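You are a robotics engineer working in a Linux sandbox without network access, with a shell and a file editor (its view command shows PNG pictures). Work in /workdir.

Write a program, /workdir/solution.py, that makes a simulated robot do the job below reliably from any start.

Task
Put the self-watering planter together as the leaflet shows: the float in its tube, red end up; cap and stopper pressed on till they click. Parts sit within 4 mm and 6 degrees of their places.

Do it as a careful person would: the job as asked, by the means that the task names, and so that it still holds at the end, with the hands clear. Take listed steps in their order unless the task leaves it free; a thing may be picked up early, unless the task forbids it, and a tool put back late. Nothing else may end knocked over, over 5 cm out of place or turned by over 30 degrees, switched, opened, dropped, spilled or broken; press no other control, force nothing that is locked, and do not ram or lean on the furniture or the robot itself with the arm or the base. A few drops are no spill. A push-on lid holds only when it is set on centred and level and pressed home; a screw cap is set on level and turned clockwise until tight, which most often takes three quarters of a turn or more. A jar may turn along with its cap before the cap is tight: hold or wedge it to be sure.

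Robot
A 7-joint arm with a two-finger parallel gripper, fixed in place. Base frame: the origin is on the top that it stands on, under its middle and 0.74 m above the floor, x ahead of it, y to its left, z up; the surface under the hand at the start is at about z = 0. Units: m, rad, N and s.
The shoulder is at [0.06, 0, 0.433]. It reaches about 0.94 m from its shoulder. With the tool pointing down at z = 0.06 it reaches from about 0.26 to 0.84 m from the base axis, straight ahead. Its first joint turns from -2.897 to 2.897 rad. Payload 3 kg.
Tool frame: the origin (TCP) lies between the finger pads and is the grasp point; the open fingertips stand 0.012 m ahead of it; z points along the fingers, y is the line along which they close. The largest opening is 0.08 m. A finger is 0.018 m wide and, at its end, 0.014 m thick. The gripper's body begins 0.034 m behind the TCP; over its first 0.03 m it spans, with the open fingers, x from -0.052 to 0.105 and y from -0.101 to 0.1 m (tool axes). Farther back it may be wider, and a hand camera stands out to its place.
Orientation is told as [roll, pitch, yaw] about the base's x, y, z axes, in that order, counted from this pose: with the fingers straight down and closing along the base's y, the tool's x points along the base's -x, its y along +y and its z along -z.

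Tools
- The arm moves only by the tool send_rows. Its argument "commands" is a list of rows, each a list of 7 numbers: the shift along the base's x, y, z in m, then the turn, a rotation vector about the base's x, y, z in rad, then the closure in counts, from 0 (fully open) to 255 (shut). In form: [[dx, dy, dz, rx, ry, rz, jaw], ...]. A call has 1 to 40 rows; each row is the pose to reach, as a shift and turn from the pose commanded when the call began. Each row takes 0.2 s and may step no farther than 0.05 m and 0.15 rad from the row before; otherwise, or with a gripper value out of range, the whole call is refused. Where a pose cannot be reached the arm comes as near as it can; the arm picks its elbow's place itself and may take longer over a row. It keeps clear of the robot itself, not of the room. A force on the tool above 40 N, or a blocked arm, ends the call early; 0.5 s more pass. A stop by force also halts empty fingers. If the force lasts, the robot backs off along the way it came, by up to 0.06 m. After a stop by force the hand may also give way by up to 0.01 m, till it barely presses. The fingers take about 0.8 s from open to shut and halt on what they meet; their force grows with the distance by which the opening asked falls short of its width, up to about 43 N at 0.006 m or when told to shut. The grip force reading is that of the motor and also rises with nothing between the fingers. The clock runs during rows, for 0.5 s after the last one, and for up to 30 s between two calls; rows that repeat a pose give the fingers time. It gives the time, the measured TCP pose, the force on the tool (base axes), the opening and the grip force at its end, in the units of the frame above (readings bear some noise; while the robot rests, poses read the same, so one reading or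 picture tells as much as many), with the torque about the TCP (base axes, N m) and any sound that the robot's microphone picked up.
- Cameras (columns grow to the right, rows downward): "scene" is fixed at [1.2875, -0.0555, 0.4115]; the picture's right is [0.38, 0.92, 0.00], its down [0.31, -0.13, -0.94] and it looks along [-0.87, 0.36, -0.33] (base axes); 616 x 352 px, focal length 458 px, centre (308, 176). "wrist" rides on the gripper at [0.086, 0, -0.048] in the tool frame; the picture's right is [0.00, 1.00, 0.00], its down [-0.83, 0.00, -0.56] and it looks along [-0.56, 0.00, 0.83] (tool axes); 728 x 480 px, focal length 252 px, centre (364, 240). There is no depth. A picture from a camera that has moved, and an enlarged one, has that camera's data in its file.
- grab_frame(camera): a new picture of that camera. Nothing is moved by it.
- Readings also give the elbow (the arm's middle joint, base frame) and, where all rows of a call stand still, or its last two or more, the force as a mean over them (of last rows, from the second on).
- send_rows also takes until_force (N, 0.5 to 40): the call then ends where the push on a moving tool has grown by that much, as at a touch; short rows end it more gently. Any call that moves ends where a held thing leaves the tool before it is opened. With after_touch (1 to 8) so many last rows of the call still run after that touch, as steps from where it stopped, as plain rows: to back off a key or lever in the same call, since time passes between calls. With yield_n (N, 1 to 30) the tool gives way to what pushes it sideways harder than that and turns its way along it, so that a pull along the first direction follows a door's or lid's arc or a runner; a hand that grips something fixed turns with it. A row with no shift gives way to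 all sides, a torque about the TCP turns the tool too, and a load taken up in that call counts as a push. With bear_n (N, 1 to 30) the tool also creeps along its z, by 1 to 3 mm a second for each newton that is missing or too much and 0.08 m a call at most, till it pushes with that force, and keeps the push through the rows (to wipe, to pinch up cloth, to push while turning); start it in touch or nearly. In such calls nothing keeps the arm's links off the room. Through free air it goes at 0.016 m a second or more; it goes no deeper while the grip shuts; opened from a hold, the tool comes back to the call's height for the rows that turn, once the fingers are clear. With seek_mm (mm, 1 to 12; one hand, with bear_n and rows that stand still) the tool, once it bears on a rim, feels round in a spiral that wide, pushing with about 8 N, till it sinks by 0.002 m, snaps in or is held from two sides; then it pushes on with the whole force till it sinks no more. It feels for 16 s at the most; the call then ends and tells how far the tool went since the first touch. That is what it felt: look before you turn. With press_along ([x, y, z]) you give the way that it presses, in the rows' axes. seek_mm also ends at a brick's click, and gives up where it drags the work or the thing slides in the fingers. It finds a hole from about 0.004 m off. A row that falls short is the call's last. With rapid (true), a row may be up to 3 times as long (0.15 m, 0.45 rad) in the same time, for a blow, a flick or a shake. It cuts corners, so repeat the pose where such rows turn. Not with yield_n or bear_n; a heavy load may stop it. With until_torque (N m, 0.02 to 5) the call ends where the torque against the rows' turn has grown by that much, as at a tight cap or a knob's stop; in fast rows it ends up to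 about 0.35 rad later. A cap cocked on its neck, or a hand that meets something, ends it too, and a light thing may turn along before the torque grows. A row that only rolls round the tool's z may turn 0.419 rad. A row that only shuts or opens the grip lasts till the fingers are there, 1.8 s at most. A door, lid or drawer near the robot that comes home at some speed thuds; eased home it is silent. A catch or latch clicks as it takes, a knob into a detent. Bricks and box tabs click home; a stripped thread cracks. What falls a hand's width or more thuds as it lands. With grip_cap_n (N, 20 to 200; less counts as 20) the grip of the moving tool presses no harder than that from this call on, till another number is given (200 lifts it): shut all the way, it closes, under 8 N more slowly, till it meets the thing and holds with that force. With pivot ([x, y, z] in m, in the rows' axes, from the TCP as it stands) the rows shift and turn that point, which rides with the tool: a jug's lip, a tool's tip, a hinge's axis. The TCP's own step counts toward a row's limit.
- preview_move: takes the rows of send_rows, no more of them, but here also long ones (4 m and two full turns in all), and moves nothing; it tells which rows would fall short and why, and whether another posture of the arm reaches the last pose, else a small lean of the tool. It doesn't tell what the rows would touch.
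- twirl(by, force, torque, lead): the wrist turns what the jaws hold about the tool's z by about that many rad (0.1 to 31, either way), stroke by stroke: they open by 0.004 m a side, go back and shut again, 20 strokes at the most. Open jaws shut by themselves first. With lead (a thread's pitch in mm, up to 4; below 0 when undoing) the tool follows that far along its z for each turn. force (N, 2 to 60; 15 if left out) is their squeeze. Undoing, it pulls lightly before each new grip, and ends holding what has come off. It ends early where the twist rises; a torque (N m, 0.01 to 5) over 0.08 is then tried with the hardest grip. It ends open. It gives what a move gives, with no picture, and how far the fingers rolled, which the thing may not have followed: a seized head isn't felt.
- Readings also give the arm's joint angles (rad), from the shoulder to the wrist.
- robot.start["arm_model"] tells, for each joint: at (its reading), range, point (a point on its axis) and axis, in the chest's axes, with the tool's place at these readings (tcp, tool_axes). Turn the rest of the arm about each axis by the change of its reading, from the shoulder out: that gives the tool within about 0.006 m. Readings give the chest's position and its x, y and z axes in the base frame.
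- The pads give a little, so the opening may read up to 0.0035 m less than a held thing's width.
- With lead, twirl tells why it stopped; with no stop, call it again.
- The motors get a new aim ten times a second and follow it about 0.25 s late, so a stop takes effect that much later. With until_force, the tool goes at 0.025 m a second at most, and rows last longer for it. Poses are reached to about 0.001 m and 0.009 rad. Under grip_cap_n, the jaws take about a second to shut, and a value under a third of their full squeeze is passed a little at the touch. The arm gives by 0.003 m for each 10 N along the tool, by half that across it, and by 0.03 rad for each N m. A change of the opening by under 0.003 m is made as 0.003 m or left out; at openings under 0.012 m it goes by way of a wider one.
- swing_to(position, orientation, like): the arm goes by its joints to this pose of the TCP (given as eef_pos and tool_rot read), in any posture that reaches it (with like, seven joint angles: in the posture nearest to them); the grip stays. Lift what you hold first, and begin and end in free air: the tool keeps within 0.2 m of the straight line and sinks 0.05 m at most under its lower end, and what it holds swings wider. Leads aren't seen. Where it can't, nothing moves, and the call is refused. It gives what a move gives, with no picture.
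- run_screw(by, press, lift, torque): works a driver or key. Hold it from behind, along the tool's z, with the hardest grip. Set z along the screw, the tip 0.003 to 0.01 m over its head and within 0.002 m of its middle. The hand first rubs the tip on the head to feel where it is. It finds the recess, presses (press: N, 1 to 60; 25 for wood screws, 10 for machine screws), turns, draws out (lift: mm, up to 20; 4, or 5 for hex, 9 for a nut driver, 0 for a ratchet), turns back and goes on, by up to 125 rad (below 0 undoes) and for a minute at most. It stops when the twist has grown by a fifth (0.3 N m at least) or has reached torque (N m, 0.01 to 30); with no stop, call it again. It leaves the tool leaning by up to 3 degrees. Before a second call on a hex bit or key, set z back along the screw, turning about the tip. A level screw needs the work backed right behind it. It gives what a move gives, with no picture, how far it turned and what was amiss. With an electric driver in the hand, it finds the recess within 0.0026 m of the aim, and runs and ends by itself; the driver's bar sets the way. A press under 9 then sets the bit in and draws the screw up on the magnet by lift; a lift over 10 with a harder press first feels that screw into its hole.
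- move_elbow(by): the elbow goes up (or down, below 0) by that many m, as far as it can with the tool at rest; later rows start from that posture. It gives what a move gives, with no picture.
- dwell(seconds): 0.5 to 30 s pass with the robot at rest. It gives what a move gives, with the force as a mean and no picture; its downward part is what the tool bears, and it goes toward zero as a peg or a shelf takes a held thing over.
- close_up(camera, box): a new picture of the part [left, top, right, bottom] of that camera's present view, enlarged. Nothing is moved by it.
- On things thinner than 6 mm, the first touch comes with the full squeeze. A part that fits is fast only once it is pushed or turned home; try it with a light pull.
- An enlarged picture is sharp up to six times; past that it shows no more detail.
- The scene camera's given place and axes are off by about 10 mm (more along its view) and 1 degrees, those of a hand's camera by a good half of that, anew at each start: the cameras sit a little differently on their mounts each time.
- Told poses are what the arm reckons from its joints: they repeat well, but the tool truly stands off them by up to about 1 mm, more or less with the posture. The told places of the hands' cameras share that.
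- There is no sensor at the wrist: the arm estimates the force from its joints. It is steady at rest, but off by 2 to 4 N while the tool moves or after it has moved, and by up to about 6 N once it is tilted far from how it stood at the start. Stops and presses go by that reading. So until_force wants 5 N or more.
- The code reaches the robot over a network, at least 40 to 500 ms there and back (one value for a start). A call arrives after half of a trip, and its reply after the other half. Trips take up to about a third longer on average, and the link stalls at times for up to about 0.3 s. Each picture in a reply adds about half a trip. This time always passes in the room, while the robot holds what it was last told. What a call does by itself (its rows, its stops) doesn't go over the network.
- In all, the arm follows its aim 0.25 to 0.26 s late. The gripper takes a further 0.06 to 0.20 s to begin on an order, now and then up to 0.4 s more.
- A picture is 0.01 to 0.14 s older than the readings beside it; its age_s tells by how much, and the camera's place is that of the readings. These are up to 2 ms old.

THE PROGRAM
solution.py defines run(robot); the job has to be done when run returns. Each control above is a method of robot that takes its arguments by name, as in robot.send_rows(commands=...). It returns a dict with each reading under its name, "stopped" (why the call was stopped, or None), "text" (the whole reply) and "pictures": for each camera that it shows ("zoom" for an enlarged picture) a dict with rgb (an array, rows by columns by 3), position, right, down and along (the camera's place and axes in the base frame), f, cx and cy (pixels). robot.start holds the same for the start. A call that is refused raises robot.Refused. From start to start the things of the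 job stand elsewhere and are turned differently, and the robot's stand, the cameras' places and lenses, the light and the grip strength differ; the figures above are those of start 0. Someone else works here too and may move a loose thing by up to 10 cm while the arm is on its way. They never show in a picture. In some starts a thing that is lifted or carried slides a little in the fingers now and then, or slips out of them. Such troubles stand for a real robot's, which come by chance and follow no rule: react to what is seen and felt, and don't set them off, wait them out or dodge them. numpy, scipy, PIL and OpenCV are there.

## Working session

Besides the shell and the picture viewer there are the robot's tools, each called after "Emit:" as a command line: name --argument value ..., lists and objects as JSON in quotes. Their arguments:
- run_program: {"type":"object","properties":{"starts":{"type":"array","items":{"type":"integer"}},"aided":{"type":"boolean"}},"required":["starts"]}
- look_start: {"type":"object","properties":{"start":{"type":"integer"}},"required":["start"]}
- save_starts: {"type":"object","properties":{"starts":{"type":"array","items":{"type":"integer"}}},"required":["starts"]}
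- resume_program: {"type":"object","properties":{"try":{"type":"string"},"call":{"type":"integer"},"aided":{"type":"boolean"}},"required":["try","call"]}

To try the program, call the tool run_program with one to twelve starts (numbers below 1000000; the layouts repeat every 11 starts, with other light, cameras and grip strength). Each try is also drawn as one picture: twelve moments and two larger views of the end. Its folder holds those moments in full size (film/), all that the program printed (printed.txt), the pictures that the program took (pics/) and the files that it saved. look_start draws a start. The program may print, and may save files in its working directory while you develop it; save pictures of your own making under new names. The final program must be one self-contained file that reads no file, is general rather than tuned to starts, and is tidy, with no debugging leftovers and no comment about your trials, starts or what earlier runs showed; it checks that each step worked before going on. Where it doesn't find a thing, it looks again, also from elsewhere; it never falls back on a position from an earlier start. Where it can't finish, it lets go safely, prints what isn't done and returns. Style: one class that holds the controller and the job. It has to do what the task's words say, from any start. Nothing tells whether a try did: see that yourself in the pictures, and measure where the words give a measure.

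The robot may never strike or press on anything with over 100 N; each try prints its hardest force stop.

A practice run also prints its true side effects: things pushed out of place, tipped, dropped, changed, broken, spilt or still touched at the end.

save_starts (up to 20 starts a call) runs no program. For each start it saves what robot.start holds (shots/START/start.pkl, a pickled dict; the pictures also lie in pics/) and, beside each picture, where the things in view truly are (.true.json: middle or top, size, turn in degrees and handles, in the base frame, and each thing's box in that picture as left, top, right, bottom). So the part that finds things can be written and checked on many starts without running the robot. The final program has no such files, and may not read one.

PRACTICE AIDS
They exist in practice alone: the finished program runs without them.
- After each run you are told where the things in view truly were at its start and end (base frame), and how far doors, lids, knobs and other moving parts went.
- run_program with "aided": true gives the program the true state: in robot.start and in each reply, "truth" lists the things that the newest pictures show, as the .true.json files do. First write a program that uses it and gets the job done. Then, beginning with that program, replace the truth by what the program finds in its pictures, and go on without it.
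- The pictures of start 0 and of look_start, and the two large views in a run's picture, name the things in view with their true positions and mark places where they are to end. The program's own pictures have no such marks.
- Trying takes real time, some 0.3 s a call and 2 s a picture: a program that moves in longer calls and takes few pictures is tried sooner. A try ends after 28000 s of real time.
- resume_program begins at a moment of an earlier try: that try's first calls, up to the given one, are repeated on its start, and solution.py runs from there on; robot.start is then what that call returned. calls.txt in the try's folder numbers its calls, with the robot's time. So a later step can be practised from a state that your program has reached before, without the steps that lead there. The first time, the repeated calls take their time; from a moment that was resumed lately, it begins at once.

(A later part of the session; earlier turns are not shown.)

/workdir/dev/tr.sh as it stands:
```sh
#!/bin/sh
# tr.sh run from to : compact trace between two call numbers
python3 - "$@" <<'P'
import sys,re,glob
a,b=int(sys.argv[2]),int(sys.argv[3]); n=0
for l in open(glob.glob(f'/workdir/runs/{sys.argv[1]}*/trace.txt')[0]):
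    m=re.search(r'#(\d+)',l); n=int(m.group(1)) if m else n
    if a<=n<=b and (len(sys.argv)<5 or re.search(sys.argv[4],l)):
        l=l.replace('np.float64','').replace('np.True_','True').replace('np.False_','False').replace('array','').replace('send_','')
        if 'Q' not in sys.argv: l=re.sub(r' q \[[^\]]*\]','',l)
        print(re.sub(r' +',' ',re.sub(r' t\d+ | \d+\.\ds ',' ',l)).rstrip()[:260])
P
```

```bash
cd /workdir; sed -n 1,420p src/d_job.py
```

```text
# ---------------------------------------------------------------- the job

POSE_SCALE = np.array([1, 1, 1, 0.15, 0.15, 0.15])
LEAST_RELEASE_COST = 1.0
FEELING_SPOTS = np.vstack([np.zeros(3), ring(0.0017, 0, count=6), ring(0.0033, 0, count=12)])


def thing(kind):
    """place is where it was last known to be; carrier is what it is built into."""
    return SimpleNamespace(part=kind, looks=kind, place=None, carrier=None, missing=True)


def seat(kind, carrier, offset, depth=0.0, drop=(0, 0), clicks=False, rest=np.eye(4)):
    """Where a part goes in its carrier's frame, how deep it goes in, and from how far above it may be let go.

    Without a carrier it is a place on the table, where the part is to lie as rest tells.
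    """
    return SimpleNamespace(part=kind, carrier=carrier, offset=frame(offset), depth=depth, drop=drop, clicks=clicks,
                           rest=rest)


def seat_place(target, spin=0.0):
    place = target.offset @ upright(0, 0, 0, spin) @ target.rest
    return target.carrier.place @ place if target.carrier else place


def askew(place, target):
    """How far a part at a place is turned in its seat."""
    symmetry = target.carrier and target.part.symmetry
    return wrap(heading(place) - heading(seat_place(target)), symmetry) if symmetry else 0.0


class PlanterAssembler:
    def __init__(self, robot):
        self.robot = robot
        self.reading = robot.start
        self.pose = self.measured_pose(None)
        self.jaw = 0.0
        self.clicked = False
        picture = robot.start['pictures']['wrist']
        self.gains = colour_cast(picture['rgb'])
        self.mount = np.eye(4)
        self.camera = np.linalg.inv(tool_frame(self.pose)) @ make_view(picture, 1, self.mount).told
        self.things = [thing(kind) for kind in (TROUGH, DECK, STOPPER, CAP, FLOAT, BOARD, TUBE,
                                                BASKET, BASKET, SEEDLING, SEEDLING)]
        self.trough, self.deck, self.stopper, self.cap, self.float, self.board, self.tube = self.things[:7]
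        self.clutter = np.zeros((0, 3))
        self.row = np.eye(4)
        self.bumps = []
        self.lowest = 0.0
        self.held = None
        self.grasp = None

    # ------------------------------------------------------------ moving

    def measured_pose(self, yaw):
        return pose_of(tool_frame(np.r_[self.reading['eef_pos'], self.reading['tool_rot'][::-1]]), yaw)

    def rows_to(self, poses):
        start, rows, before = tool_frame(self.pose), [], np.zeros(3)
        for tool in map(tool_frame, poses):
            rotvec = Rotation.from_matrix(tool[:3, :3] @ start[:3, :3].T).as_rotvec()
            laps = [rotvec * (1 + lap * 2 * np.pi / (norm(rotvec) + 1e-9)) for lap in (0, -1, 1)]
            before = min(laps, key=lambda option: norm(option - before))
            rows.append([float(value) for value in (*(tool[:3, 3] - start[:3, 3]), *before, self.jaw)])
        return rows

    def send(self, poses, **options):
        """One call of rows; True where the hand got to the last pose, with its load if it had one."""
        self.reading = self.robot.send_rows(commands=self.rows_to(poses), **options)
        self.clicked |= any(sound in str(self.reading.get('heard')) for sound in ('snap', 'click'))
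        self.pose = self.measured_pose(self.pose[3])
        arrived = not self.reading['stopped'] and norm((self.pose - poses[-1]) * POSE_SCALE) < 0.008
        if self.held and self.reading['finger_gap'] < 0.5 * self.held.part.width:
            self.held.place, self.held.missing, self.held = self.load_place(), True, None
            return False
        return arrived

    def move(self, poses, step=0.04, **options):
        """Goes through the poses, halting briefly at corners; False where it was stopped."""
        legs = [self.pose, *poses]
        rows = []
        for index, (a, b) in enumerate(itertools.pairwise(legs)):
            rows += spread([a, b], step, 0.12)
            ahead = (legs[index + 2] - b)[:3] if index + 2 < len(legs) else (a - b)[:3]
            if ahead @ (b - a)[:3] < 0.7 * norm(ahead) * norm((b - a)[:3]):
                rows.append(b)
        while rows:
            count = min(40, int((np.cumsum(abs(np.diff([self.pose, *rows], axis=0))[:, 3:].sum(1)) < 2.8).sum()))
            if not self.send(rows[:count], **options):
                return False
            rows = rows[count:]
        return True

    def follow(self, route):
        """Takes a route through free air; where the arm meets something, it backs off and shuns that place."""
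        path, load = spread([self.pose, *route], 0.01, 0.05), self.held
        if self.move(route, 0.02 if load else 0.045):
            return True
        if self.reading['stopped'] and self.held is load:
            index = int(np.argmin(norm((path - self.pose) * POSE_SCALE)))
            self.bumps.append(path[min(index + 2, len(path) - 1)])
            self.move([path[max(index - 6, 0)]], 0.02)
        return False

    def grip(self, opening):
        self.jaw = float(255 * (1 - min(opening, 0.08) / 0.08))
        self.send([self.pose])

    def in_reach(self, poses):
        try:
            return not self.robot.preview_move(commands=self.rows_to(poses)).get('would fall short')
        except self.robot.Refused:
            return False

    def load_place(self):
        return tool_frame(self.pose) @ self.grasp

    # ------------------------------------------------------------ planning

    def strain(self, pose):
        return strain(pose, self.row) + 2 * any(norm((pose - bump) * POSE_SCALE) < 0.04 for bump in self.bumps)

    def obstacles(self, without=None, near=None, radius=0.33):
        points = np.vstack([ROBOT_SKIN] + [apply(item.place, item.part.skin) for item in self.things
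                                           if not item.missing and item is not without and item is not self.held])
        points = np.vstack([balls(points, 0.0), balls(self.clutter, 0.015)])
        return points if near is None else points[norm(points[:, :3] - near[:3]) < radius]

    def bodies(self, opening, load=None):
        """load: (part, its frame in the tool's) of what the hand carries."""
        return hand_bodies(opening, self.camera) + ([(load[1], load[0].bounds)] if load else [])

    def ground(self, point):
        """The level of what lies under a point."""
        tops = [(self.board, 0.009)] + [(self.deck, 0.063)] * bool(self.deck.carrier)
        return max([0.0] + [level for item, level in tops if not item.missing
                            and (abs(local(item.place, point[:3])) < item.part.bounds[0, 1])[:2].all()])

    def routes(self, start, goal, opening, load=None, without=None):
        """Ways between two poses, up, round and down, that keep clear of everything."""
        obstacles, hand, loaded = self.obstacles(without), self.bodies(opening), self.bodies(opening, load)
        least, bound = max(goal[2], self.lowest), max(1, self.strain(start) + 0.1)
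        base = max(start[2], least)
        above, below = np.arange(base, max(base, 0.4) + 0.01, 0.015 if load else 0.03), np.arange(least, base - 0.03, 0.03)
        ceiling = next((z for z in np.arange(start[2], 0.5, 0.02)
                        if self.strain(np.r_[start[:2], z + 0.02, start[3:]]) >= bound), np.inf)
        for heights, (detour, straighten) in itertools.product((above, below), ((0, 0), (1, 0), (1, 1))):
            for height in heights:
                ends = [np.r_[pose[:2], height, pose[3:]] for pose in (start, goal)]
                middle = sweep(*(eased(end, straighten) for end in ends)) if detour else sweep(*ends)[1:-1]
                ends[0][2] = min(height, ceiling)
                level = [ends[0], *middle, ends[1]]
                legs = (([ends[0], *level], loaded, 0.012), ([start, ends[0]], loaded if height < base else hand, -0.001),
                        ([ends[1], goal], loaded, -0.001))
                if all(self.strain(pose) < bound and clearance(pose, bodies, obstacles) > room
                       for leg, bodies, room in legs for pose in spread(leg, 0.02, 0.15)):
                    yield [*level, goal]
                    break

    def route_to(self, goal, then=()):
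        """A way to a pose after which the arm can also follow the poses in then, or None."""
        routes = self.routes(self.pose, goal, self.reading['finger_gap'], self.held and (self.held.part, self.grasp))
        return next((route for route in routes if self.in_reach([*route, *then])), None)

    def approaches(self, pose, bodies, obstacles, floor=True):
        """(clearance, direction) of the better of two ways to leave a pose: straight up, or back along the fingers."""
        least = clearance(pose, bodies, obstacles, 0.012, floor)
        if least < 0.001:
            return least, UP
        ways = []
        for way in (UP, -tool_frame(pose)[:3, 2]):
            ways.append((min(least, *(clearance(shifted(pose, way * distance), bodies, obstacles, 0.012)
                                      for distance in (0.012, 0.026, 0.04, 0.055, 0.07))), way))
            if ways[-1][0] > least - 0.001:
                break
        return max(ways, key=lambda entry: entry[0])

    def holds(self, item):
        """The ways to take a thing, each with a cost."""
        kind, found = item.part, []
        obstacles, others = (self.obstacles(without, item.place[:3, 3]) for without in (None, item))
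        for price, tool, place in grips(kind, item.place, self.ground(apply(item.place, kind.middle))):
            pose = pose_of(tool)
            for spare in (0.018, 0.009) if self.strain(pose) < 1 else ():
                bodies = self.bodies(kind.width + spare)
                room, way = self.approaches(pose, bodies, obstacles)
                if room > 0.001:
                    room = clearance(pose, bodies, others, 0.012)
                    cost = (price + 3 * self.strain(pose) ** 2 + 30 * (0.018 - spare) + 0.012 / (room + 0.001)
                            + 0.1 * abs(pose[3] - self.pose[3]))
                    found.append(SimpleNamespace(pose=pose, way=way, hover=shifted(pose, 0.055 * way), release=None,
                                                 grasp=np.linalg.inv(tool) @ place, opening=kind.width + spare, cost=cost))
                    if room > 0.008:
                        break
        return found

    def releases(self, item, grasp, target, yaw):
        """The ways to put a thing that is held so into its seat, the cheapest first; yaw is the hand's before."""
        kind, found = item.part, []
        obstacles = self.obstacles(item, seat_place(target)[:3, 3])
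        drops = np.linspace(*target.drop, min(int(np.ptp(target.drop) / 0.003), 6) + 1)
        for spin in np.arange(48) * np.pi / 24 if kind is not DECK or not target.carrier else [0]:
            home = pose_of(seat_place(target, spin) @ np.linalg.inv(grasp))
            if self.strain(home) > 1 or abs(home[4:]).max() > 1.2 or not target.carrier and clearance(
                    shifted(home, 0.02 * UP), [(grasp, kind.bounds)], obstacles) < 0.012:
                continue
            for drop, spare in itertools.product(drops, (0.018, 0.007) if kind is SEEDLING else (0.007,)):
                pose, bodies = shifted(home, drop * UP), self.bodies(kind.width + spare)
                room = clearance(pose, bodies, obstacles, 0.012)
                if room > 0.0015:
                    own = [balls(apply(tool_frame(at) @ grasp, kind.skin), -0.001) for at in (pose, home)]
                    free, way = self.approaches(pose, bodies, np.vstack([obstacles, *own]))
                    if free > 0.001:
                        cost = (3 * self.strain(pose) ** 2 + 0.012 / (room + 0.001) + 100 * (drop - drops[0])
                                + 0.25 * abs(pose[3] - yaw) + 2 * (abs(askew(seat_place(target, spin), target)) > 0.1))
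                        found.append(SimpleNamespace(pose=pose, way=way, spin=spin, drop=drop, opening=kind.width + spare,
                                                     hover=shifted(home, (target.depth + 0.025) * UP), cost=cost))
                        break
        return sorted(found, key=lambda release: release.cost)

    def way_out(self, item, pose, grasp):
        """Poses that lift a grasped thing, out from under the robot's plate if need be; or None."""
        if item.part is not DECK:
            return [shifted(pose, 0.035 * UP)]
        obstacles, loaded = self.obstacles(item, pose), self.bodies(item.part.width, (item.part, grasp))
        raised = shifted(pose, 0.014 * UP)
        if norm(self.trough.place[:2, 3] - pose[:2]) < 0.1:
            return [shifted(pose, 0.05 * UP)]
        for reach, swing, angle in itertools.product(np.arange(0, 0.13, 0.015), (0, -0.4, 0.4), np.arange(12) * np.pi / 6):
            out = raised + [reach * np.cos(angle), reach * np.sin(angle), 0, swing, 0, 0]
            lift = [raised, out, shifted(out, 0.085 * UP)]
            if all(self.strain(step) < 1 and clearance(step, loaded, obstacles) > room
                   for leg, room in ((lift[1:], 0.008), (lift[:2], 0.001)) for step in spread(leg, 0.015, 0.1)):
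                return lift
        return None

    def plan(self, item, target):
        """The cheapest hold with which the arm can take a thing to its seat, with the way there; or None."""
        holds, known, tries = self.holds(item), {}, 0
        while holds and tries < 30:
            hold = min(holds, key=lambda option: option.cost)
            if hold.release is None:
                key = tuple(hold.grasp[:3].round(3).flat)
                if key not in known:
                    known[key] = self.releases(item, hold.grasp, target, hold.pose[3])
                if known[key]:
                    hold.release = known[key][0]
                    hold.cost += hold.release.cost - LEAST_RELEASE_COST
                    continue
            else:
                tries, hold.target = tries + 1, target
                if self.complete(item, hold):
                    return hold
                for other in holds:
                    other.cost += 1.5 * (norm((other.pose - hold.pose)[3:5] * [1, 2]) < 0.3)
            holds = [other for other in holds if other is not hold]
        return None

    def complete(self, item, hold):
        """Finds the ways to a hold and from there to its release; False where the arm can't follow any."""
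        hold.lift = self.way_out(item, hold.pose, hold.grasp)
        if hold.lift:
            onward = self.routes(hold.lift[-1], hold.release.hover, item.part.width, (item.part, hold.grasp), item)
            for hold.route, carry in zip(self.routes(self.pose, hold.hover, hold.opening), itertools.cycle(onward)):
                if self.in_reach([*hold.route, hold.pose, *hold.lift, *carry, hold.release.pose]):
                    return True
        return False

    def plan_tow(self, hole):
        """A way to drag the lying deck by a hole to a free place, where the hand has room to take its neck; or None."""
        place, bodies, others = self.deck.place, self.bodies(0.08), self.obstacles(self.deck)
        goals = np.reshape([target.offset[:2, 3] for target in self.free_seats(self.deck, place)], (-1, 2))

        def judge(cell, path):
            where = apply(place, [hole, 0, 0])[:2] + 0.012 * cell[:2]
            pose = pose_of(tool_frame(hooked(*where, *0.12 * cell[2:])), path[-1].pose[3] if path else None)
            deck = towed(path[-1].deck if path else place, hole, where)
            if not 0.3 < abs(pose[5]) < 0.65 or self.strain(pose) > 0.9 or clearance(pose, bodies, others[:0]) < 0.001:
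                return None
            room = clearance(pose, bodies, others, floor=False) if path else self.approaches(pose, bodies, others, False)[0]
            if room < 0.007 or clearance(pose_of(deck), [(np.eye(4), DECK.bounds)], others, floor=False) < -0.006:
                return None
            left = norm(goals - where).min(initial=9)
            return left - 2 * room, SimpleNamespace(pose=pose, deck=deck, done=left < 0.04)

        starts = list(itertools.product([0], [0], range(52), range(-3, 4), (-5, -4, -3, 3, 4, 5)))
        paths = (path for path in best_first(starts, judge, 15000) if path[-1].done and len(path) > 2)
        for path in itertools.islice(paths, 20):
            pose, *drag = (step.pose for step in path)
            (_, way), (room, back) = (self.approaches(at, bodies, others, False) for at in (pose, drag[-1]))
            route = room > 0.007 and self.route_to(shifted(pose, 0.055 * way), [pose, *drag[::5], drag[-1]])
            if route:
                return SimpleNamespace(pose=pose, hover=route[-1], route=route, lift=drag, way=back, opening=0.08,
                                       target=None, hole=hole, end=path[-1].deck)
        return None

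    def plans(self, item, target):
        """Holds for a thing: to take it to its seat, else to bring it to where it can be taken better."""
        direct = self.plan(item, target)
        if item is self.deck and item.place[2, 3] < 0.003 and not (direct and direct.cost < 7):
            yield from map(self.plan_tow, (GAUGE_HOLE, BASKET_HOLES[1]))
        yield direct
        if not item.carrier:
            yield from (self.plan(item, aside) for aside in self.free_seats(item, item.place))

    def free_seats(self, item, place):
        """Places on the bare table before the row where a thing can be put down, upright or else on its side."""
        around = cKDTree(self.obstacles(item)[:, :2])
        middle = local(self.row, self.trough.place[:3, 3])[0]
        points = [apply(self.row, [middle + along, -0.19, 0]) for along in np.arange(-0.3, 0.31, 0.075)]
        points = [point for point in points if around.query(point[:2])[0] > 0.09]
        points.sort(key=lambda point: abs(norm((point - SHOULDER)[:2]) - 0.47))
        rests = [np.eye(4)] * int(tilt(place) < 2.3) + [on_side(item.part, side) for side in (1, -1) if tilt(place) > 0.8]
        rests += [laid(item.part, angle) for angle in (1.9, -1.9) if tilt(place) > 2.3]
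        return [seat(item.part, None, point, drop=(0, 0.009), rest=rest) for rest in rests for point in points[:2]]

    # ------------------------------------------------------------ looking

    def look(self, around=None):
        """A picture of the wrist camera, enlarged to the given points if there are any."""
        tool = tool_frame(self.pose)
        if around is None:
            picture = self.robot.grab_frame(camera='wrist')['pictures']['wrist']
        else:
            whole = self.robot.start['pictures']['wrist']
            size = np.array(whole['rgb'].shape[1::-1])
            pixels = project(SimpleNamespace(eye=tool @ self.camera @ self.mount, f=whole['f'], centre=size / 2), around)
            low, high = np.clip(pixels.min(0) - 25, 0, size - 120), np.clip(pixels.max(0) + 25, 120, size)
            picture = self.robot.close_up(camera='wrist', box=[int(edge) for edge in (*low, *high)])['pictures']['zoom']
        view = make_view(picture, self.gains, self.mount)
        view.tool = tool
        return screened(view, [(tool, finger_boxes(self.reading['finger_gap'])), (np.eye(4), [MOUNTING_PLATE, POLE])])

    def hover_over(self, point, distance, yaw=None, lean=0.4):
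        """Brings the camera to look at a point from about that far; that lean of the hand looks straight down."""
        sight = self.camera[:3, :3] @ np.array([0, -0.2, 0.98])
        obstacles, options = self.obstacles(), []
        bodies = self.bodies(0.08, self.held and (self.held.part, self.grasp))
        for angles in itertools.product(np.arange(24) * np.pi / 12, (0.4, 0.2, 0.0, -0.2, -0.4, 0.6)):
            tool = tool_frame(np.array([0, 0, 0, *angles, 0]))
            tool[:3, 3] = point[:3] - apply(tool, self.camera[:3, 3] + distance * sight)
            tool[2, 3] = max(tool[2, 3], self.lowest)
            pose = pose_of(tool)
            if self.strain(pose) < 0.8 and clearance(pose, bodies, obstacles, 0.04) > 0.03:
                turning = 0.25 * abs(pose[3] - self.pose[3]) if yaw is None else abs(wrap(pose[3] - yaw))
                options.append((2 * abs(pose[4] - lean) + self.strain(pose) + turning, pose))
        routes = (self.route_to(pose) for _, pose in sorted(options, key=lambda option: option[0])[:12])
        route = next(filter(None, routes), None)
        return route is not None and self.follow(route)

    def candidates(self, view, item, looks, rests, near, radius):
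        """(support, place) of what resembles a thing in a view and is no other thing, the best first."""
        others = [other.place[:3, 3] for other in self.things
                  if other is not item and other.part is item.part and not other.missing]
        found = detect(view, looks, rests, near, radius, self.ground if looks.size[0] < 0.1 else lambda point: 0.0)
        return [(quality, place) for quality, place in found if all(norm(other - place[:3, 3]) > 0.025 for other in others)]

    def adopt(self, view, item, near, radius):
        """Searches a view for a standing thing that isn't where it was, or hasn't been seen yet."""
        kind = item.part
        for quality, place in self.candidates(view, item, kind, standing(kind), near, radius)[:1]:
            if quality > kind.sure:
                item.place = settled(view, kind, place, self.ground(place[:3, 3]) if kind.size[0] < 0.1 else 0.0)
                item.missing = False
                return True
        return False

    def confirm(self, view, item):
        """Refines a loose thing's place; False where the view doesn't show it there."""
        spin = 0.1 if item.part.symmetry or tilt(item.place) > 0.5 else 0
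        place = align([view], item.looks, item.place, (0.005, 0.005, 0, 0, 0, spin))
        seen = support(view, item.looks, place) > 0.6 * item.part.sure
        if seen:
            item.place = place
        return seen

    def refresh(self, view):
        """Brings the places of the loose things in a view up to date; returns the ids of those that it shows."""
        shown = []
        for item in self.things:
            if item.place is None or item.carrier or item is self.held or item.part in (TROUGH, BOARD):
                continue
            if norm(item.place[:3, 3] - view.eye[:3, 3]) < 0.45 and outline(view, item.looks, item.place).share > 0.4:
                if not item.missing and self.confirm(view, item):
                    shown.append(id(item))
                elif item.missing or contrast(view, item.looks, item.place)[0] < 0.1:
                    if item.part is not TUBE and self.adopt(view, item, item.place[:3, 3], 0.13):
                        shown.append(id(item))
        return shown

    def stations(self):
        """Points of the table to look at: along the line of work that the scene camera shows, then all in reach."""
        picture = self.robot.grab_frame(camera='scene')['pictures']['scene']
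        view = make_view(picture, colour_cast(picture['rgb']), np.eye(4))
        troughs = detect(view, TROUGH, standing(TROUGH), SHOULDER, 0.8)
        trough = troughs[0][1] if troughs else upright(*self.pose[:2], 0, azimuth(self.pose) + np.pi / 2)
        boards = [found for side in (-0.3, 0.3)
                  for found in detect(view, BOARD, standing(BOARD), apply(trough, [side, 0, 0]), 0.12)]
        quality, board = max(boards, key=lambda found: found[0], default=(0, None))
        self.set_row(board if quality > BOARD.sure else trough, 0.02)
        along = self.row[:3, 0] * np.sign(self.row[:3, 0] @ (trough[:3, 3] - SHOULDER))
        yield from (trough[:3, 3] * [1, 1, 0] + side * along for side in (0, -0.3, 0.3))
        grid = [SHOULDER * [1, 1, 0] + turn(angle * UP)[:, 0] * radius
                for angle in np.arange(-2.2, 2.3, 0.55) for radius in (0.38, 0.65)]
        yield from sorted(grid, key=lambda point: norm(point - trough[:3, 3]))[:9]

    def set_row(self, place, margin=0.0):
        place = upright(*place[:2, 3], 0, heading(place) + np.pi * (local(place, SHOULDER)[1] > 0))
        self.row = place @ frame((0, -margin, 0))

    def survey(self):
        """Finds all things and what stands around them, and calibrates the camera on the way."""
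        self.grip(0.08)
        pairs, views = [], []
        for count, point in enumerate(self.stations(), 1):
            self.lowest = 0.3
            if self.hover_over(point, 0.42):
```

```bash
cd /workdir; sed -n 421,820p src/d_job.py
```

```text
                first = self.look()
                aside = [shifted(self.pose, side * tool_frame(self.pose)[:3, 1]) for side in (0.04, -0.04)]
                self.follow([min(aside, key=lambda pose: self.strain(pose) + local(self.row, pose[:3])[1])])
                pairs.append((first, self.look()))
                views += pairs[-1]
                self.study(views, first)
            self.lowest = 0.0
            if count < 3:
                continue
            self.clutter = self.unexplained(pairs)
            if count == 3 or not any(item.missing for item in self.things):
                point = point if self.board.missing else self.board.place[:3, 3]
                for yaw in (1.6, 3.1):
                    if self.hover_over(point, 0.3, azimuth(point) + yaw):
                        views.append(self.look())
                        self.study(views, views[-1])
                self.clutter = self.unexplained(pairs)
            if not any(item.missing for item in self.things):
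                return

    def study(self, views, view):
        """Looks for the things still missing in a new view, and fits the camera's mount to all that is known."""
        for item in self.things:
            if item.missing and item.part not in (BOARD, TUBE):
                self.adopt(view, item, view.eye[:3, 3], 0.35)
        if self.board.missing and not self.float.missing and self.adopt(view, self.board, self.float.place[:3, 3], 0.15):
            self.board.place = min((self.board.place @ upright(0, 0, 0, flip) for flip in (0, np.pi)),
                                   key=lambda place: norm(apply(place, RACK[0]) - self.float.place[:3, 3]))
        if not self.board.missing:
            self.set_row(self.board.place)
            if self.tube.missing:
                self.adopt(view, self.tube, apply(self.board.place, TUBE_SOCKET), 0.015)
        known = [(item, [other for other in views if norm(other.eye[:3, 3] - item.place[:3, 3]) < 0.55] or [view])
                 for item in self.things if not item.missing]
        for item, near in known:
            if item.part not in (TROUGH, BOARD, DECK):
                level = self.ground(item.place[:3, 3])
                item.place = settled(near[-1], item.part, item.place, min(level, 0.009))
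        sightings = [entry for entry in known if entry[0].part in (DECK, STOPPER, CAP, BASKET) or len(known) < 5]
        if sightings:
            self.mount = calibrate(sightings, self.mount)
        for other in views:
            other.eye = other.told @ self.mount
        for item, near in known:
            item.place = align(near, item.part, item.place, (0.01, 0.01, 0, 0, 0, 0.05 * bool(item.part.symmetry)), 0.008)

    def unexplained(self, pairs):
        """The raised points in pairs of views that belong to no known thing, each with a column down to the table."""
        points = np.vstack([np.zeros((0, 3))] + [raised_points(*pair) for pair in pairs])
        known = np.vstack([ROBOT_SKIN] + [apply(item.place, item.part.skin) for item in self.things if not item.missing])
        points = points[cKDTree(known[:, :2]).query(points[:, :2])[0] > 0.04]
        columns = [points[points[:, 2] > drop] - drop * UP for drop in np.arange(0, 0.4, 0.025)]
        return np.unique(np.round(np.vstack(columns) / 0.012), axis=0) * 0.012

    def find(self, item):
        """Looks for a loose thing, however it lies: from above its last place, then from round about."""
        if item.place is None:
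            self.survey()
            return not item.missing
        kind, last = item.part, apply(item.place, item.part.middle) * [1, 1, 0]
        item.missing, self.lowest, finds, tried = True, 0.16, [], []
        self.grip(0.08)
        for shift in ((0, 0), (0, -0.16), (0.16, 0), (-0.16, 0), (0, 0.1), (0.24, -0.22), (-0.24, -0.22)):
            point = last + self.row[:3, :2] @ shift
            if not self.hover_over(point, 0.3):
                continue
            view = self.look_for(item)
            hints = [(quality, looks, place, apply(place, kind.middle)) for looks in (kind, *kind.astray)
                     for rests in (standing(kind), *fallen(kind))[:1 if kind.astray and looks is kind else None]
                     for quality, place in self.candidates(view, item, looks, rests, point, 0.2) if quality > 0.4 * kind.sure]
            hints = sorted((hint for hint in hints if all(norm(hint[3] - spot) > 0.02 for spot in tried)),
                           key=lambda hint: -hint[0])
            if hints:
                _, looks, _, point = hints[0]
                places = [hint[2] for hint in hints if hint[1] is looks and norm(hint[3] - point) < 0.05]
                finds.append((*locate([view, *self.side_views(item, point)], looks, places), looks))
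                tried.append(point)
                if finds[-1][0] > 0.85 * kind.sure:
                    break
        quality, place, looks = max(finds, key=lambda find: find[0], default=(0, None, None))
        if quality > 0.6 * kind.sure:
            item.place, item.looks, item.missing = place, looks, False
        self.lowest = 0.0
        return not item.missing

    def look_for(self, item):
        """A picture in which no other thing passes for this one."""
        others = [(other.part.seated if other.carrier else other.looks, other.place) for other in self.things
                  if other is not item and not other.missing]
        return blinded(self.look(), {colour for _, colour in item.part.solids} & COLOURS.keys(), others)

    def side_views(self, item, point):
        """Two near pictures of a point, from different sides."""
        return [self.look_for(item) for wind in sorted((-0.2, 1.8), key=lambda wind: abs(azimuth(point) + wind - self.pose[3]))
                if self.hover_over(point, 0.22, azimuth(point) + wind, 0.0)]

    def find_planter(self):
        """Measures the trough from above, by its deck once that is in; it looks farther where it was moved."""
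        base = self.deck if self.deck.carrier else self.trough
        looks = base.part.seated
        for distance, yaw in ((0.25, None), (0.34, heading(base.place)), (0.3, heading(base.place) + np.pi)):
            if not self.hover_over(np.r_[base.place[:2, 3], 0.07], distance, yaw, max(self.pose[4], 0) if self.held else 0.4):
                continue
            view = self.uncovered(self.look())
            place = align([view], looks, base.place, (0.005, 0.005, 0, 0, 0, 0.03))
            found = [(support(view, looks, place), place)]
            if found[0][0] < 0.7:
                level = base.place[2, 3]
                found += [(quality, settled(view, looks, place, level)) for quality, place in
                          detect(view, looks, standing(looks), base.place[:3, 3], 0.14, lambda point: level)]
            quality, place = max(found, key=lambda entry: entry[0])
            if quality > 0.5:
                place = place @ upright(0, 0, 0, np.pi * (abs(wrap(heading(place) - heading(base.place))) > np.pi / 2))
                if not self.held or norm(place[:3, 3] - base.place[:3, 3]) > 0.004:
                    self.shift_assembly(self.trough, place @ np.linalg.inv(base.place) @ self.trough.place)
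                return True
        return False

    def uncovered(self, view):
        """The view, knowing what the load and the things built into the deck hide of it."""
        covers = [(item.place, item.part.bounds) for item in self.things if item.carrier and item is not self.deck]
        return screened(view, covers + ([(self.load_place(), self.held.part.bounds)] if self.held else []))

    def shift_assembly(self, base, place):
        """Puts a thing at a new place, along with all that is built into it."""
        change = place @ np.linalg.inv(base.place)
        for item in self.things:
            if item.carrier is base:
                self.shift_assembly(item, change @ item.place)
        base.place = place

    def sight_planter(self, view):
        """False where a view tells that the planter was moved; once the deck is in, its place is refined as well."""
        view = self.uncovered(view)
        if not self.deck.carrier:
            return outline(view, TROUGH, self.trough.place).share < 0.15 or contrast(view, TROUGH, self.trough.place)[0] > 0.12
        place = align([view], DECK.seated, self.deck.place, (0.004, 0.004, 0, 0, 0, 0.02))
        line = outline(view, DECK.seated, place)
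        seen = len(line.points) > 20 and support(view, DECK.seated, place) > 0.35 * min(1, line.share / 0.6)
        if seen:
            self.shift_assembly(self.deck, place)
        return seen

    def sight_load(self, view):
        """Measures how the held thing lies: it may slide and swing between the pads, and turn about its own axis."""
        kind, tool, place = self.held.part, tool_frame(self.pose), self.load_place()
        forward = np.cross(tool[:3, 1], place[:3, 2])
        pivot = frame(tool[:3, 3], np.stack([forward, np.cross(place[:3, 2], forward), place[:3, 2]], 1))
        give = (0.002, 0.0005, 0.002, 0, 0.03, 0.03 * bool(kind.symmetry))
        fits = [align([view], kind, place, give, reach, pivot) for reach in (0.003, 0.012)]
        quality = [support(view, kind, fit) for fit in fits]
        self.grasp = np.linalg.inv(tool) @ fits[int(quality[1] > quality[0] + 0.05)]

    # ------------------------------------------------------------ handling

    def pick(self, item, target):
        """Takes a thing for its seat, or else to put it down better; returns where it is to go once it is lifted."""
        doubted = None
        for _ in range(9):
            if item.missing and not self.find(item):
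                return None
            hold, planned = next(filter(None, self.plans(item, target)), None), item.place
            if hold is None:
                return None
            self.grip(hold.opening)
            if not self.follow(hold.route):
                continue
            found_twice = doubted is not None and norm(doubted[:3, 3] - planned[:3, 3]) < 0.005
            if id(item) not in self.refresh(self.look()) and not found_twice:
                item.missing, doubted = True, planned
                continue
            change = motion(item.part, planned, item.place)
            if hold.target is None:
                change = frame((item.place - planned)[:3] @ [hold.hole, 0, 0, 1])
            hover, pose, *lift = (pose_of(change @ tool_frame(step), step[3])
                                  for step in (hold.hover, hold.pose, *hold.lift))
            room = self.approaches(pose, self.bodies(hold.opening), self.obstacles(None, pose))[0]
            if norm((pose - hold.pose) * POSE_SCALE) > 0.012 or room < 0.0005 or not self.follow([hover]):
                continue
            if hold.target is None:
                self.tow(pose, hold)
            elif self.descend(pose) and (found_twice or self.between_fingers(item)) and self.close_on(item):
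                self.move(lift, 0.012)
                return hold.target
            item.missing, doubted = True, planned
            self.let_go(hold.opening, hold.way)
        return None

    def tow(self, pose, hold):
        """Dips a fingertip into a hole of the lying deck and drags it along."""
        if self.descend(pose):
            self.move(hold.lift, 0.006, until_force=10)
            self.deck.place = frame((self.pose - hold.lift[-1])[:3] * [1, 1, 0]) @ hold.end

    def descend(self, pose):
        self.move([pose], 0.004, until_force=7)
        return norm((self.pose - pose) * POSE_SCALE) < 0.004

    def between_fingers(self, item):
        view = self.look()
        place = align([view], item.looks, item.place, (0.002, 0.002, 0, 0, 0, 0.02 * bool(item.part.symmetry)), 0.003)
        return norm(place[:3, 3] - item.place[:3, 3]) < 0.004 and (
            contrast(view, item.looks, place)[0] > 0.08 or support(view, item.looks, place) > 0.3)

    def close_on(self, item):
        """Shuts the fingers on a thing; False where they didn't get it."""
        self.grip(0)
        if abs(self.reading['finger_gap'] + 0.0015 - item.part.width) > 0.005:
            return False
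        self.held, self.grasp = item, np.linalg.inv(tool_frame(self.pose)) @ item.place
        self.grasp[1, 3] -= apply(self.grasp, item.part.stances[0][2] * UP)[1]
        return True

    def twist(self, item, target):
        """Turns a seated thing on the spot, from above, till it stands as the leaflet shows; False where it can't."""
        angle, options = -askew(item.place, target), []
        obstacles = self.obstacles(item, item.place[:3, 3])
        for hold in self.holds(item):
            poses, bodies = spread([hold.pose, hold.pose + [0, 0, 0, angle, 0, 0]], 1, 0.1), self.bodies(item.part.width)
            room = min(clearance(pose, bodies, obstacles, 0.012) for pose in poses)
            if abs(hold.pose[4:]).max() < 0.3 and room > 0.003 and self.strain(poses[-1]) < 1:
                options.append((hold.cost + 0.012 / room, hold, poses[-1]))
        for _, hold, end in sorted(options, key=lambda option: option[0])[:8]:
            route = self.route_to(hold.hover, [hold.pose, end])
            if route:
                self.grip(hold.opening)
                if self.follow(route) and self.descend(hold.pose) and self.close_on(item):
                    self.move([end], until_force=10)
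                    item.place = upright(*item.place[:3, 3], heading(item.place) + self.pose[3] - hold.pose[3])
                self.let_go(item.part.width + 0.007, hold.way)
                return True
        return False

    def insert(self, target):
        """Lowers the held thing into its seat and lets go of it there; False where it is still in the hand or lost."""
        item, carrier, sought, rounds = self.held, target.carrier, False, [7, len(FEELING_SPOTS)]
        for _ in range(6):
            release = self.bring_over(target)
            if not self.held or not rounds:
                return False
            if release is None:
                continue
            around = [apply(self.load_place(), corners(item.part.bounds))]
            around += [apply(self.trough.place, corners(TROUGH.bounds))] if carrier else []
            view = self.look(np.vstack(around))
            self.sight_load(view)
            if carrier and not self.sight_planter(view) and not sought:
                sought = True
                self.find_planter()
                continue
            places = [seat_place(target, release.spin + flip) for flip in (0, item.part.symmetry)]
            place = max(places, key=lambda option: np.trace(option @ np.linalg.inv(self.load_place())))
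            home = pose_of(place @ np.linalg.inv(self.grasp), self.pose[3])
            if norm((home - release.pose)[3:]) > 0.15:
                continue
            if self.lower(target, home, release.drop, FEELING_SPOTS[:rounds.pop(0) if carrier else 1]):
                item.place = frame((self.pose - home)[:3] * [1, 1, 0]) @ place
                self.let_go(release.opening, release.way)
                return True
            if self.held:
                self.move([np.r_[self.pose[:2], max(self.pose[2], release.hover[2]), self.pose[3:]]], 0.01)
        return False

    def bring_over(self, target):
        """Carries the held thing to just over its seat; returns the release that it is ready for."""
        releases = self.releases(self.held, self.grasp, target, self.pose[3])[:8] if self.held else []
        for release in releases:
            route = self.route_to(release.hover, [release.pose])
            if route:
                return release if self.follow(route) else None
        return None

    def lower(self, target, home, drop, spots):
        """Feels for the seat at spots round the aim; True once the load is home, or as near as it is to be let go."""
        self.clicked = False
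        for spot in spots:
            aim = shifted(home, spot)
            above = shifted(aim, (target.depth + 0.004) * UP)
            level = max(self.pose[2], above[2])
            way = [np.r_[self.pose[:2], level, self.pose[3:]], np.r_[above[:2], level, above[3:]], above]
            if not self.move(way, 0.01):
                return False
            self.move([above, shifted(aim, (drop or -0.003) * UP)], 0.0025, until_force=6)
            short = self.pose[2] - home[2] - drop
            if not self.held or short < (0.003 if target.carrier and not target.clicks else 0.005):
                return bool(self.held) and (not target.clicks or self.press(home[2]))
        return False

    def press(self, level):
        """Pushes the load down ever harder till it clicks, then takes the force off."""
        for force in (12, 20, 30):
            if self.held and not self.clicked:
                self.move([np.r_[self.pose[:2], level - 0.002 - 0.0004 * force, self.pose[3:]]], 0.001, until_force=force)
                if self.reading['wrist_force'][2] > 5:
                    self.send([shifted(self.pose, 0.0003 * self.reading['wrist_force'][2] * UP)])
        return bool(self.held) and self.clicked

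    def let_go(self, opening, way):
        self.held = None
        self.grip(opening)
        self.move([shifted(self.pose, way * distance) for distance in (0.02, 0.065)], 0.012)

    def put_aside(self):
        """Frees the hand: on the bare table if it can, else by lowering its load till it touches."""
        item = self.held
        for target in self.free_seats(item, self.load_place()):
            if self.held and self.insert(target):
                item.missing = True
        if self.held:
            self.move([shifted(self.pose, -apply(self.load_place(), item.part.skin)[:, 2].min() * UP)], 0.005, until_force=6)
        if self.held:
            item.place, item.missing = self.load_place(), True
            self.let_go(item.part.width + 0.018, UP)

    def inspect(self, item, target):
        """Whether a thing is in its seat, as seen from where the hand is, or else from above."""
        looks, place = item.part.seated, seat_place(target)
        for attempt in range(3):
            if attempt and not self.hover_over(apply(place, item.part.bounds[0].sum(0) * UP), 0.17,
                                               self.pose[3] + np.pi / 2 * (attempt - 1), 0.4 / attempt):
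                continue
            view = self.look()
            spins = np.arange(12) * np.pi / 12 if item.part is SEEDLING else [0]
            start = max((item.place @ upright(0, 0, 0, spin) for spin in spins),
                        key=lambda spun: contrast(view, looks, spun)[0])
            fit = align([view], looks, start, (0.002, 0.002, 0.0005, 0, 0, 0.1 * bool(looks.symmetry)), 0.003)
            if support(view, looks, fit) > 0.35 and norm(fit[:3, 3] - place[:3, 3]) < 0.005:
                item.place = fit if looks.symmetry else item.place
                return True
        if self.find(item) and norm(item.place[:3, 3] - place[:3, 3]) > 0.005:
            return False
        item.place, item.missing = place, False
        return True

    def build_in(self, target):
        """One step of the leaflet: returns the thing that sits in the seat after it, or None."""
        item, failed = None, []
        for _ in range(10):
            if item is None:
                item = min((other for other in self.things if other.part is target.part and not other.carrier),
                           key=lambda other: (id(other) in failed, other.missing or norm(other.place[:2, 3])))
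            goal = self.pick(item, target)
            if not goal:
                if id(item) in failed:
                    return None
                failed, item = [*failed, id(item)], None
            elif self.held and self.insert(goal):
                item.missing = goal is not target
                if goal is target and self.inspect(item, target) and self.straighten(item, target):
                    item.carrier = target.carrier
                    return item
            if self.held:
                self.put_aside()
            if goal is target:
                self.find_planter()
        return None

    def straighten(self, item, target):
        """Gives a seated seedling the turn that the leaflet shows; False where it is out of its seat after that."""
        for _ in range(3):
            if item.part is not SEEDLING or abs(askew(item.place, target)) < 0.07 or not self.twist(item, target):
                break
            if not self.inspect(item, target):
                return False
        return True

    def assemble(self):
        """Takes the steps of the leaflet in their order, as far as they work; returns those that are left undone."""
        steps = [seat(DECK, self.trough, (0, 0, 0.058), 0.012),
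                 seat(STOPPER, self.deck, (0, 0, 0.015), 0.009, clicks=True),
                 seat(TUBE, self.deck, (GAUGE_HOLE, 0, -0.0485), 0.0535),
                 seat(FLOAT, self.tube, (0, 0, 0.004), 0.1, (0.027, 0.045)),
                 seat(CAP, self.tube, (0, 0, 0.094), 0.01, clicks=True),
                 *(seat(BASKET, self.deck, (x, 0, -0.03), 0.035, (0, 0.003)) for x in BASKET_HOLES)]
        while steps:
            item = self.build_in(steps[0])
            if item is None:
                break
            if abs(askew(item.place, steps.pop(0))) > 0.1:
                print(f'Not done: a {item.part.name} is in its place, but is turned askew.')
            if item.part is BASKET:
                item.place = self.deck.place @ frame(local(self.deck.place, item.place[:3, 3]))
                steps.append(seat(SEEDLING, item, (0, 0, 0.004), 0.042, (0, 0.0045)))
        return steps

    def run(self):
        self.survey()
        if self.trough.missing or not self.find_planter():
            print('Not done: the trough was not found, so nothing is assembled.')
            return
        if not self.board.missing and local(self.trough.place, self.board.place[:3, 3])[0] < 0:
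            self.trough.place = self.trough.place @ upright(0, 0, 0, np.pi)
        for step in self.assemble()[:1]:
            print(f'Not done: the {step.part.name} is not in its place, nor is what follows it in the leaflet.')
        self.hover_over(self.trough.place[:3, 3], 0.36)


def run(robot):
    PlanterAssembler(robot).run()
```

```bash
cd /workdir; cat dev/trace.py; cat dev/t25.py; cat dev/off.py; cat dev/s.sh; cat dev/ed.py; ls runs
```

```text
# ---- development only
import pickle, time
_LOG=[]; _T={'truth':[]}
_N={'planter trough':'trough','planter deck':'deck','filler stopper':'stopper','gauge tube':'tube','gauge float':'float','gauge cap':'cap','net basket':'basket','seedling plug':'seedling','seedling board':'board'}
np.set_printoptions(precision=3,suppress=True,linewidth=200)
_F=open('trace.txt','w')
def _p(*a): print(*a,file=_F,flush=True)
def _err(item,place=None):
    place=item.place if place is None else place
    if place is None: return 'None'
    c=apply(place,item.part.middle if item.part is not BOARD else [0,0,.018]); L=[t for t in _T['truth'] if _N.get(t['name'])==item.part.name]
    if not L: return '%s@%s'%(item.part.name,c)
    t=min(L,key=lambda t:norm(c-t['centre']))
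    return '%s@%s err%s'%(item.part.name,c,((c-t['centre'])*1e3).round(1))+(' dyaw%.1f'%np.degrees(wrap(heading(place)-np.radians(t['yaw']),item.part.symmetry)) if item.part.symmetry else '')+' tilt%.1f/%s'%(np.degrees(tilt(place)),t['tilt'])
class _Proxy:
    def __init__(s,r): s._r=r; s.start=r.start; s.Refused=r.Refused; s.n=0
    def __getattr__(s,name):
        def f(**k):
            s.n+=1
            A=_T.get('A'); D=_T.get('drop')
            if name=='send_rows' and D and A.held and _T.get('carry') and A.held.part.name in D and D[A.held.part.name]:
                rows=[list(x) for x in k['commands']]; f=D[A.held.part.name].pop(0)
                if f>=0:
                    i=min(len(rows)-1,int(f if f>=1 else f*len(rows))); j=255*(1-(A.held.part.width+0.012)/0.08)
                    rows=rows[:i+1]+[x[:6]+[j] for x in (rows[i+1:]+[rows[-1]]*5)[:4]]
                    s._r.send_rows(commands=rows[-40:] if len(rows)<=40 else rows[:40]); k=dict(commands=[[0]*6+[255]]); _p('DROP',A.held.part.name,i)
            try: r=getattr(s._r,name)(**k)
            except s._r.Refused as e: _p('   #%d REFUSED'%s.n,name,str(e)[:200]); raise
            if r.get('truth') and r.get('pictures'): _T['truth']=r['truth']
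            A=_T.get('A')
            if name=='preview_move':
                if r.get('would fall short'): _p('   #%d preview %d rows:'%(s.n,len(k['commands'])),str(r['would fall short'])[:130])
            elif name in('grab_frame','close_up'):
                _LOG.append(dict(tag='c%d'%s.n,pics={k:dict(p,rgb=cv2.imencode('.jpg',p['rgb'],[1,97])[1].tobytes()) for k,p in r['pictures'].items()},gains=A.gains,pos=A.reading['eef_pos'],rot=A.reading['tool_rot'],gap=A.reading['finger_gap'],truth=_T['truth'],mount=A.mount,grasp=A.grasp,held=A.held and A.held.part.name,places=[(t.part.name,t.place) for t in A.things]))
            else:
                _p('   #%d t%.0f %s'%(s.n,r['time'],name[:5]),np.array(r['eef_pos']),np.array(r['tool_rot'][::-1]).round(2),'gap',r['finger_gap'],'F',r['wrist_force'],'q',np.array(r['joint angles']).round(1),k.get('until_force',''),r.get('heard') or '',(r['stopped'] or '').replace('the force on the tool changed by as much as was asked','touch').split(';')[0][11:120],(r['text'][:300] if 'seek_mm' in k else ''))
            return r
        return f
def _wrap(name,show):
    f=getattr(PlanterAssembler,name)
    def g(self,*a,**k):
        t0=time.process_time(); r=f(self,*a,**k)
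        _p(name,'#%d'%self.robot.n,'%.1fs'%(time.process_time()-t0),show(self,r,*a)); return r
    setattr(PlanterAssembler,name,g)
_wrap('study',lambda s,r,*a:(s.mount[:3,3]*1e3).round(1).tolist()+[t.part.name for t in s.things if t.missing])
_wrap('survey',lambda s,r:'\n   '+'\n   '.join(_err(t) for t in s.things))
_wrap('plan',lambda s,r,i,t:(i.part.name,r and (r.pose,round(r.opening,3),r.way,round(r.cost,2))))
_wrap('plan_tow',lambda s,r,h:r and (r.pose,len(r.lift),r.lift[-1],r.hole))
_wrap('tow',lambda s,r,*a:_err(s.deck))
_wrap('refresh',lambda s,r,v:[t.part.name for t in s.things if id(t) in r])
_wrap('find',lambda s,r,i:(r,_err(i)))
_wrap('pick',lambda s,r,i,t:(bool(r),i.part.name,'aside' if r and not r.carrier else ''))
_wrap('find_planter',lambda s,r:(r,_err(s.trough)))
_wrap('put_aside',lambda s,r:'')
_wrap('between_fingers',lambda s,r,i:(r,_err(i)))
_wrap('sight_load',lambda s,r,v:(_err(s.held,tool_frame(s.pose)@s.grasp),round(support(v,s.held.part,tool_frame(s.pose)@s.grasp),2)))
_wrap('sight_planter',lambda s,r,v:(r,_err(s.deck if s.deck.carrier else s.trough)))
_wrap('insert',lambda s,r,t:(r,t.part.name))
_wrap('lower',lambda s,r,t,h,d,sp:(r,t.part.name,((s.pose-h)[:3]*1e3).round(1),round(d*1e3),h[3:].round(2)))
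_wrap('inspect',lambda s,r,i,t:(r,_err(i),(local(t.carrier.place@t.offset,i.place[:3,3])*1e3).round(1)))
for _n in globals().get('_MORE',()): _wrap(_n,lambda s,r,*a:str(r)[:60])
_send=PlanterAssembler.send
def _send2(s,poses,**o):
    r=_send(s,poses,**o)
    if not s.reading['stopped']: _p('      off',((s.pose-poses[-1])*1e3).round(1).tolist())
    return r
PlanterAssembler.send=_send2
_bring=PlanterAssembler.bring_over
def _bring2(s,t):
    _T['carry']=bool(t.carrier)
    try: return _bring(s,t)
    finally: _T['carry']=False
PlanterAssembler.bring_over=_bring2
_locate=locate
def locate(views,looks,hints):
    r=_locate(views,looks,hints); _p('locate',len(views),len(hints),round(r[0],2),apply(r[1],looks.middle),round(np.degrees(tilt(r[1])))); return r
_wrap('twist',lambda s,r,i,t:(r,_err(i)))
_PARTS={p.name:p for p in (TROUGH,BOARD,DECK,STOPPER,TUBE,FLOAT,CAP,BASKET,SEEDLING)}
_build=PlanterAssembler.build_in; _T['done']=[]; _T['skip']=[]
def _build2(s,target):
    if _T['skip']:
        i=_T['skip'].pop(0); _T['done'].append(i)
        if i<0: r=thing(target.part); r.place=seat_place(target); return r
        return s.things[i]
    ids=[id(t) for t in s.things]
    looks=[t.looks is not t.part for t in s.things]
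    st={k:v for k,v in vars(s).items() if k not in('robot','things','trough','deck','stopper','cap','float','board','tube','held')}
    pickle.dump(dict(st=st,things=[(t.place,t.carrier and ids.index(id(t.carrier)),t.missing) for t in s.things],done=_T['done'],pics=_T['pics']),open('state_%d.pkl'%s.robot.n,'wb'))
    _p('STEP #%d'%s.robot.n,target.part.name)
    r=_build(s,target) if target.carrier.carrier or target.carrier is s.trough else None
    if not r and _T['drop'] and target.part is not DECK:
        print('FAIL',target.part.name); r=thing(target.part); r.place=seat_place(target); _T['done'].append(-1); return r
    if r: _T['done'].append(ids.index(id(r)))
    return r
PlanterAssembler.build_in=_build2
def run(robot):
    P=_Proxy(robot); S=None
    rng=np.random.default_rng(int(robot.start['pictures']['wrist']['rgb'].sum()) if 'pictures' in robot.start and robot.start['pictures'] else 0)
    R=lambda:float(rng.integers(1,5)) if rng.random()<0.7 else float(rng.uniform(0.2,0.9))
    _T['drop']=eval(open('/workdir/dev/drops.txt').read(),dict(R=R))
    if robot.start['time']>1:
        path=open('/workdir/dev/resume.txt').read().strip(); S=pickle.load(open(path,'rb')); P.n=int(path.split('_')[-1][:-4])
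        P.start=dict(robot.start,pictures=S['pics'])
    _T['pics']={'wrist':P.start['pictures']['wrist']}
    A=_T['A']=PlanterAssembler(P)
    if S:
        vars(A).update(S['st']); _T['skip']=list(S['done'])
        for t,(p,c,m) in zip(A.things,S['things']): t.place,t.carrier,t.missing=p,None if c is None else A.things[c],m
        A.survey=lambda:vars(A).pop('survey'); A.find_planter=lambda:bool(vars(A).pop('find_planter'))
    try: A.run()
    finally: pickle.dump(_LOG,open('log.pkl','wb'))
from off import *
import collections
def at(run,n,call):
    """state at step n with the places as logged at the first picture after call"""
    A=state(run,n); L=pickle.load(open(glob.glob(f'/workdir/runs/{run}*/log.pkl')[0],'rb'))
    e=next((e for e in L if int(e['tag'][1:])>call),L[-1])
    for t,(_,p) in zip(A.things,e['places']): t.place=p
    return A
def why(A,item,target):
    kind=item.part; obstacles=A.obstacles(None,item.place[:3,3]); rooms=[]
    for price,tool,place in grips(kind,item.place,A.ground(apply(item.place,kind.middle))):
        pose=pose_of(tool); rooms.append((round(pose[3],1),round(pose[4],1),round(A.strain(pose),1),round(1e3*A.approaches(pose,A.bodies(kind.width+0.009),obstacles)[0],1),round(1e3*clearance(pose,A.bodies(kind.width+0.009),balls(apply(item.place,kind.skin),0)),1)))
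    H=A.holds(item); print(kind.name,apply(item.place,kind.middle),item.place[:3,2],'grips',len(rooms),'holds',len(H))
    if len(rooms)<90: print('  ',' '.join('%.1f/%.1f:s%.1f,r%.0f,o%.0f'%r for r in rooms[::2]))
    for tg in [target]+A.free_seats(item,item.place):
        t0=time.time(); n=sum(bool(A.releases(item,h.grasp,tg,0)) for h in H[::max(1,len(H)//10)]); p=A.plan(item,tg); print('   seat',tg.offset[:2,3],round(tilt(tg.rest),1),'rel',n,'plan',p and (p.pose[3:],p.release.pose[3:],round(p.cost,1)),round(time.time()-t0))
if __name__=='__main__':
    A=at('029_start0',378,432); it=[t for t in A.things if t.part is BASKET and tilt(t.place)>1][0]; why(A,it,seat(BASKET,A.deck,(0.056,0,-0.03),0.035,(0,0.003)))
    A=at('029_start0',469,559); it=[t for t in A.things if t.part is SEEDLING and tilt(t.place)>1][0]; bk=[t for t in A.things if t.part is BASKET and t.carrier][0]; why(A,it,seat(SEEDLING,bk,(0,0,0.004),0.042,(0,0.0045)))
    A=at('029_start6',68,92); why(A,A.stopper,seat(STOPPER,A.deck,(0,0,0.015),0.009,clicks=True))
    A=at('029_start10',1149,1173); it=[t for t in A.things if t.part is SEEDLING and tilt(t.place)>1][0]; bk=[t for t in A.things if t.part is BASKET and t.carrier][0]; why(A,it,seat(SEEDLING,bk,(0,0,0.004),0.042,(0,0.0045)))
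import sys; sys.path.insert(0,'/workdir/dev')
from lib import *
class Fake:
    class Refused(Exception): pass
    def preview_move(s,**k): return {}
def state(run,n):
    S=pickle.load(open(glob.glob(f'/workdir/runs/{run}*/state_{n}.pkl')[0],'rb'))
    R=Fake(); R.start=dict(S['st']['reading'],pictures=S['pics']); A=PlanterAssembler(R); vars(A).update(S['st'])
    for t,(p,c,m) in zip(A.things,S['things']): t.place,t.carrier,t.missing=p,None if c is None else A.things[c],m
    return A
#!/bin/sh
for r in "$@"; do for d in /workdir/runs/$r*; do n=$(basename $d); echo "== $n"; /workdir/dev/tr.sh $n 0 9999 "^(STEP|DROP|locate|twist|lower|find |find_pl.*False|put|pick.*(aside|False)|between.*False|sight_pl.*False|inspect.*(seedl|False)|plan.*None)|block|limit|left the|REFUS" | sed -E "s/@\[[^]]*\]//; s/tilt0.0\/0//; s/^STEP (#[0-9]+) (.*)/\n\1\2:/; s/^lower #[0-9]+ \((True|False), '[a-z]+', \((\[[^]]*\])\).*/\1\2/; s/^ *(#[0-9]+) .*left the tool.*/\1 LEFT/; s/^(inspect.*), \(\[.*/\1/" | tr -d "'(),"| cut -c1-140 | tr '\n' ' ' | sed -E 's/ +/ /g; s/True//g; s/ #[0-9]+ ([a-z]+) None/ NONE/g; s/(plan NONE )+/noplan /g; s/ locate [0-9] [0-9]+/ L/g'; echo; cat $d/printed.txt; done; done
def sub(p,a,b,n=1):
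    s=open(p).read(); assert s.count(a)>=1,(p,a); open(p,'w').write(s.replace(a,b) if n==0 else s.replace(a,b,n))
def between(p,a,b,new):
    s=open(p).read(); i=s.index(a); j=s.index(b,i); open(p,'w').write(s[:i]+new+s[j:])
A,B,C,D=('/workdir/src/a_geometry.py','/workdir/src/b_parts.py','/workdir/src/c_vision.py','/workdir/src/d_job.py'); T='/workdir/dev/trace.py'
002_start0
003_start0
004_start0
005_start10
006_start10
007_start8
008_start1
009_start1
010_start0
010_start8
011_start3
011_start4
011_start7
012_start0
013_start0
014_start0
014_start4
014_start7
015_start1
015_start4
015_start7
016_start4
017_start1
017_start4
018_start10
018_start2
018_start3
018_start5
018_start6
018_start9
019_start8
020_start2
020_start7
020_start8
021_start8
022_start8
023_start8
024_start8
025_start8
026_start8
027_start8
028_start8
029_start0
029_start10
029_start6
```

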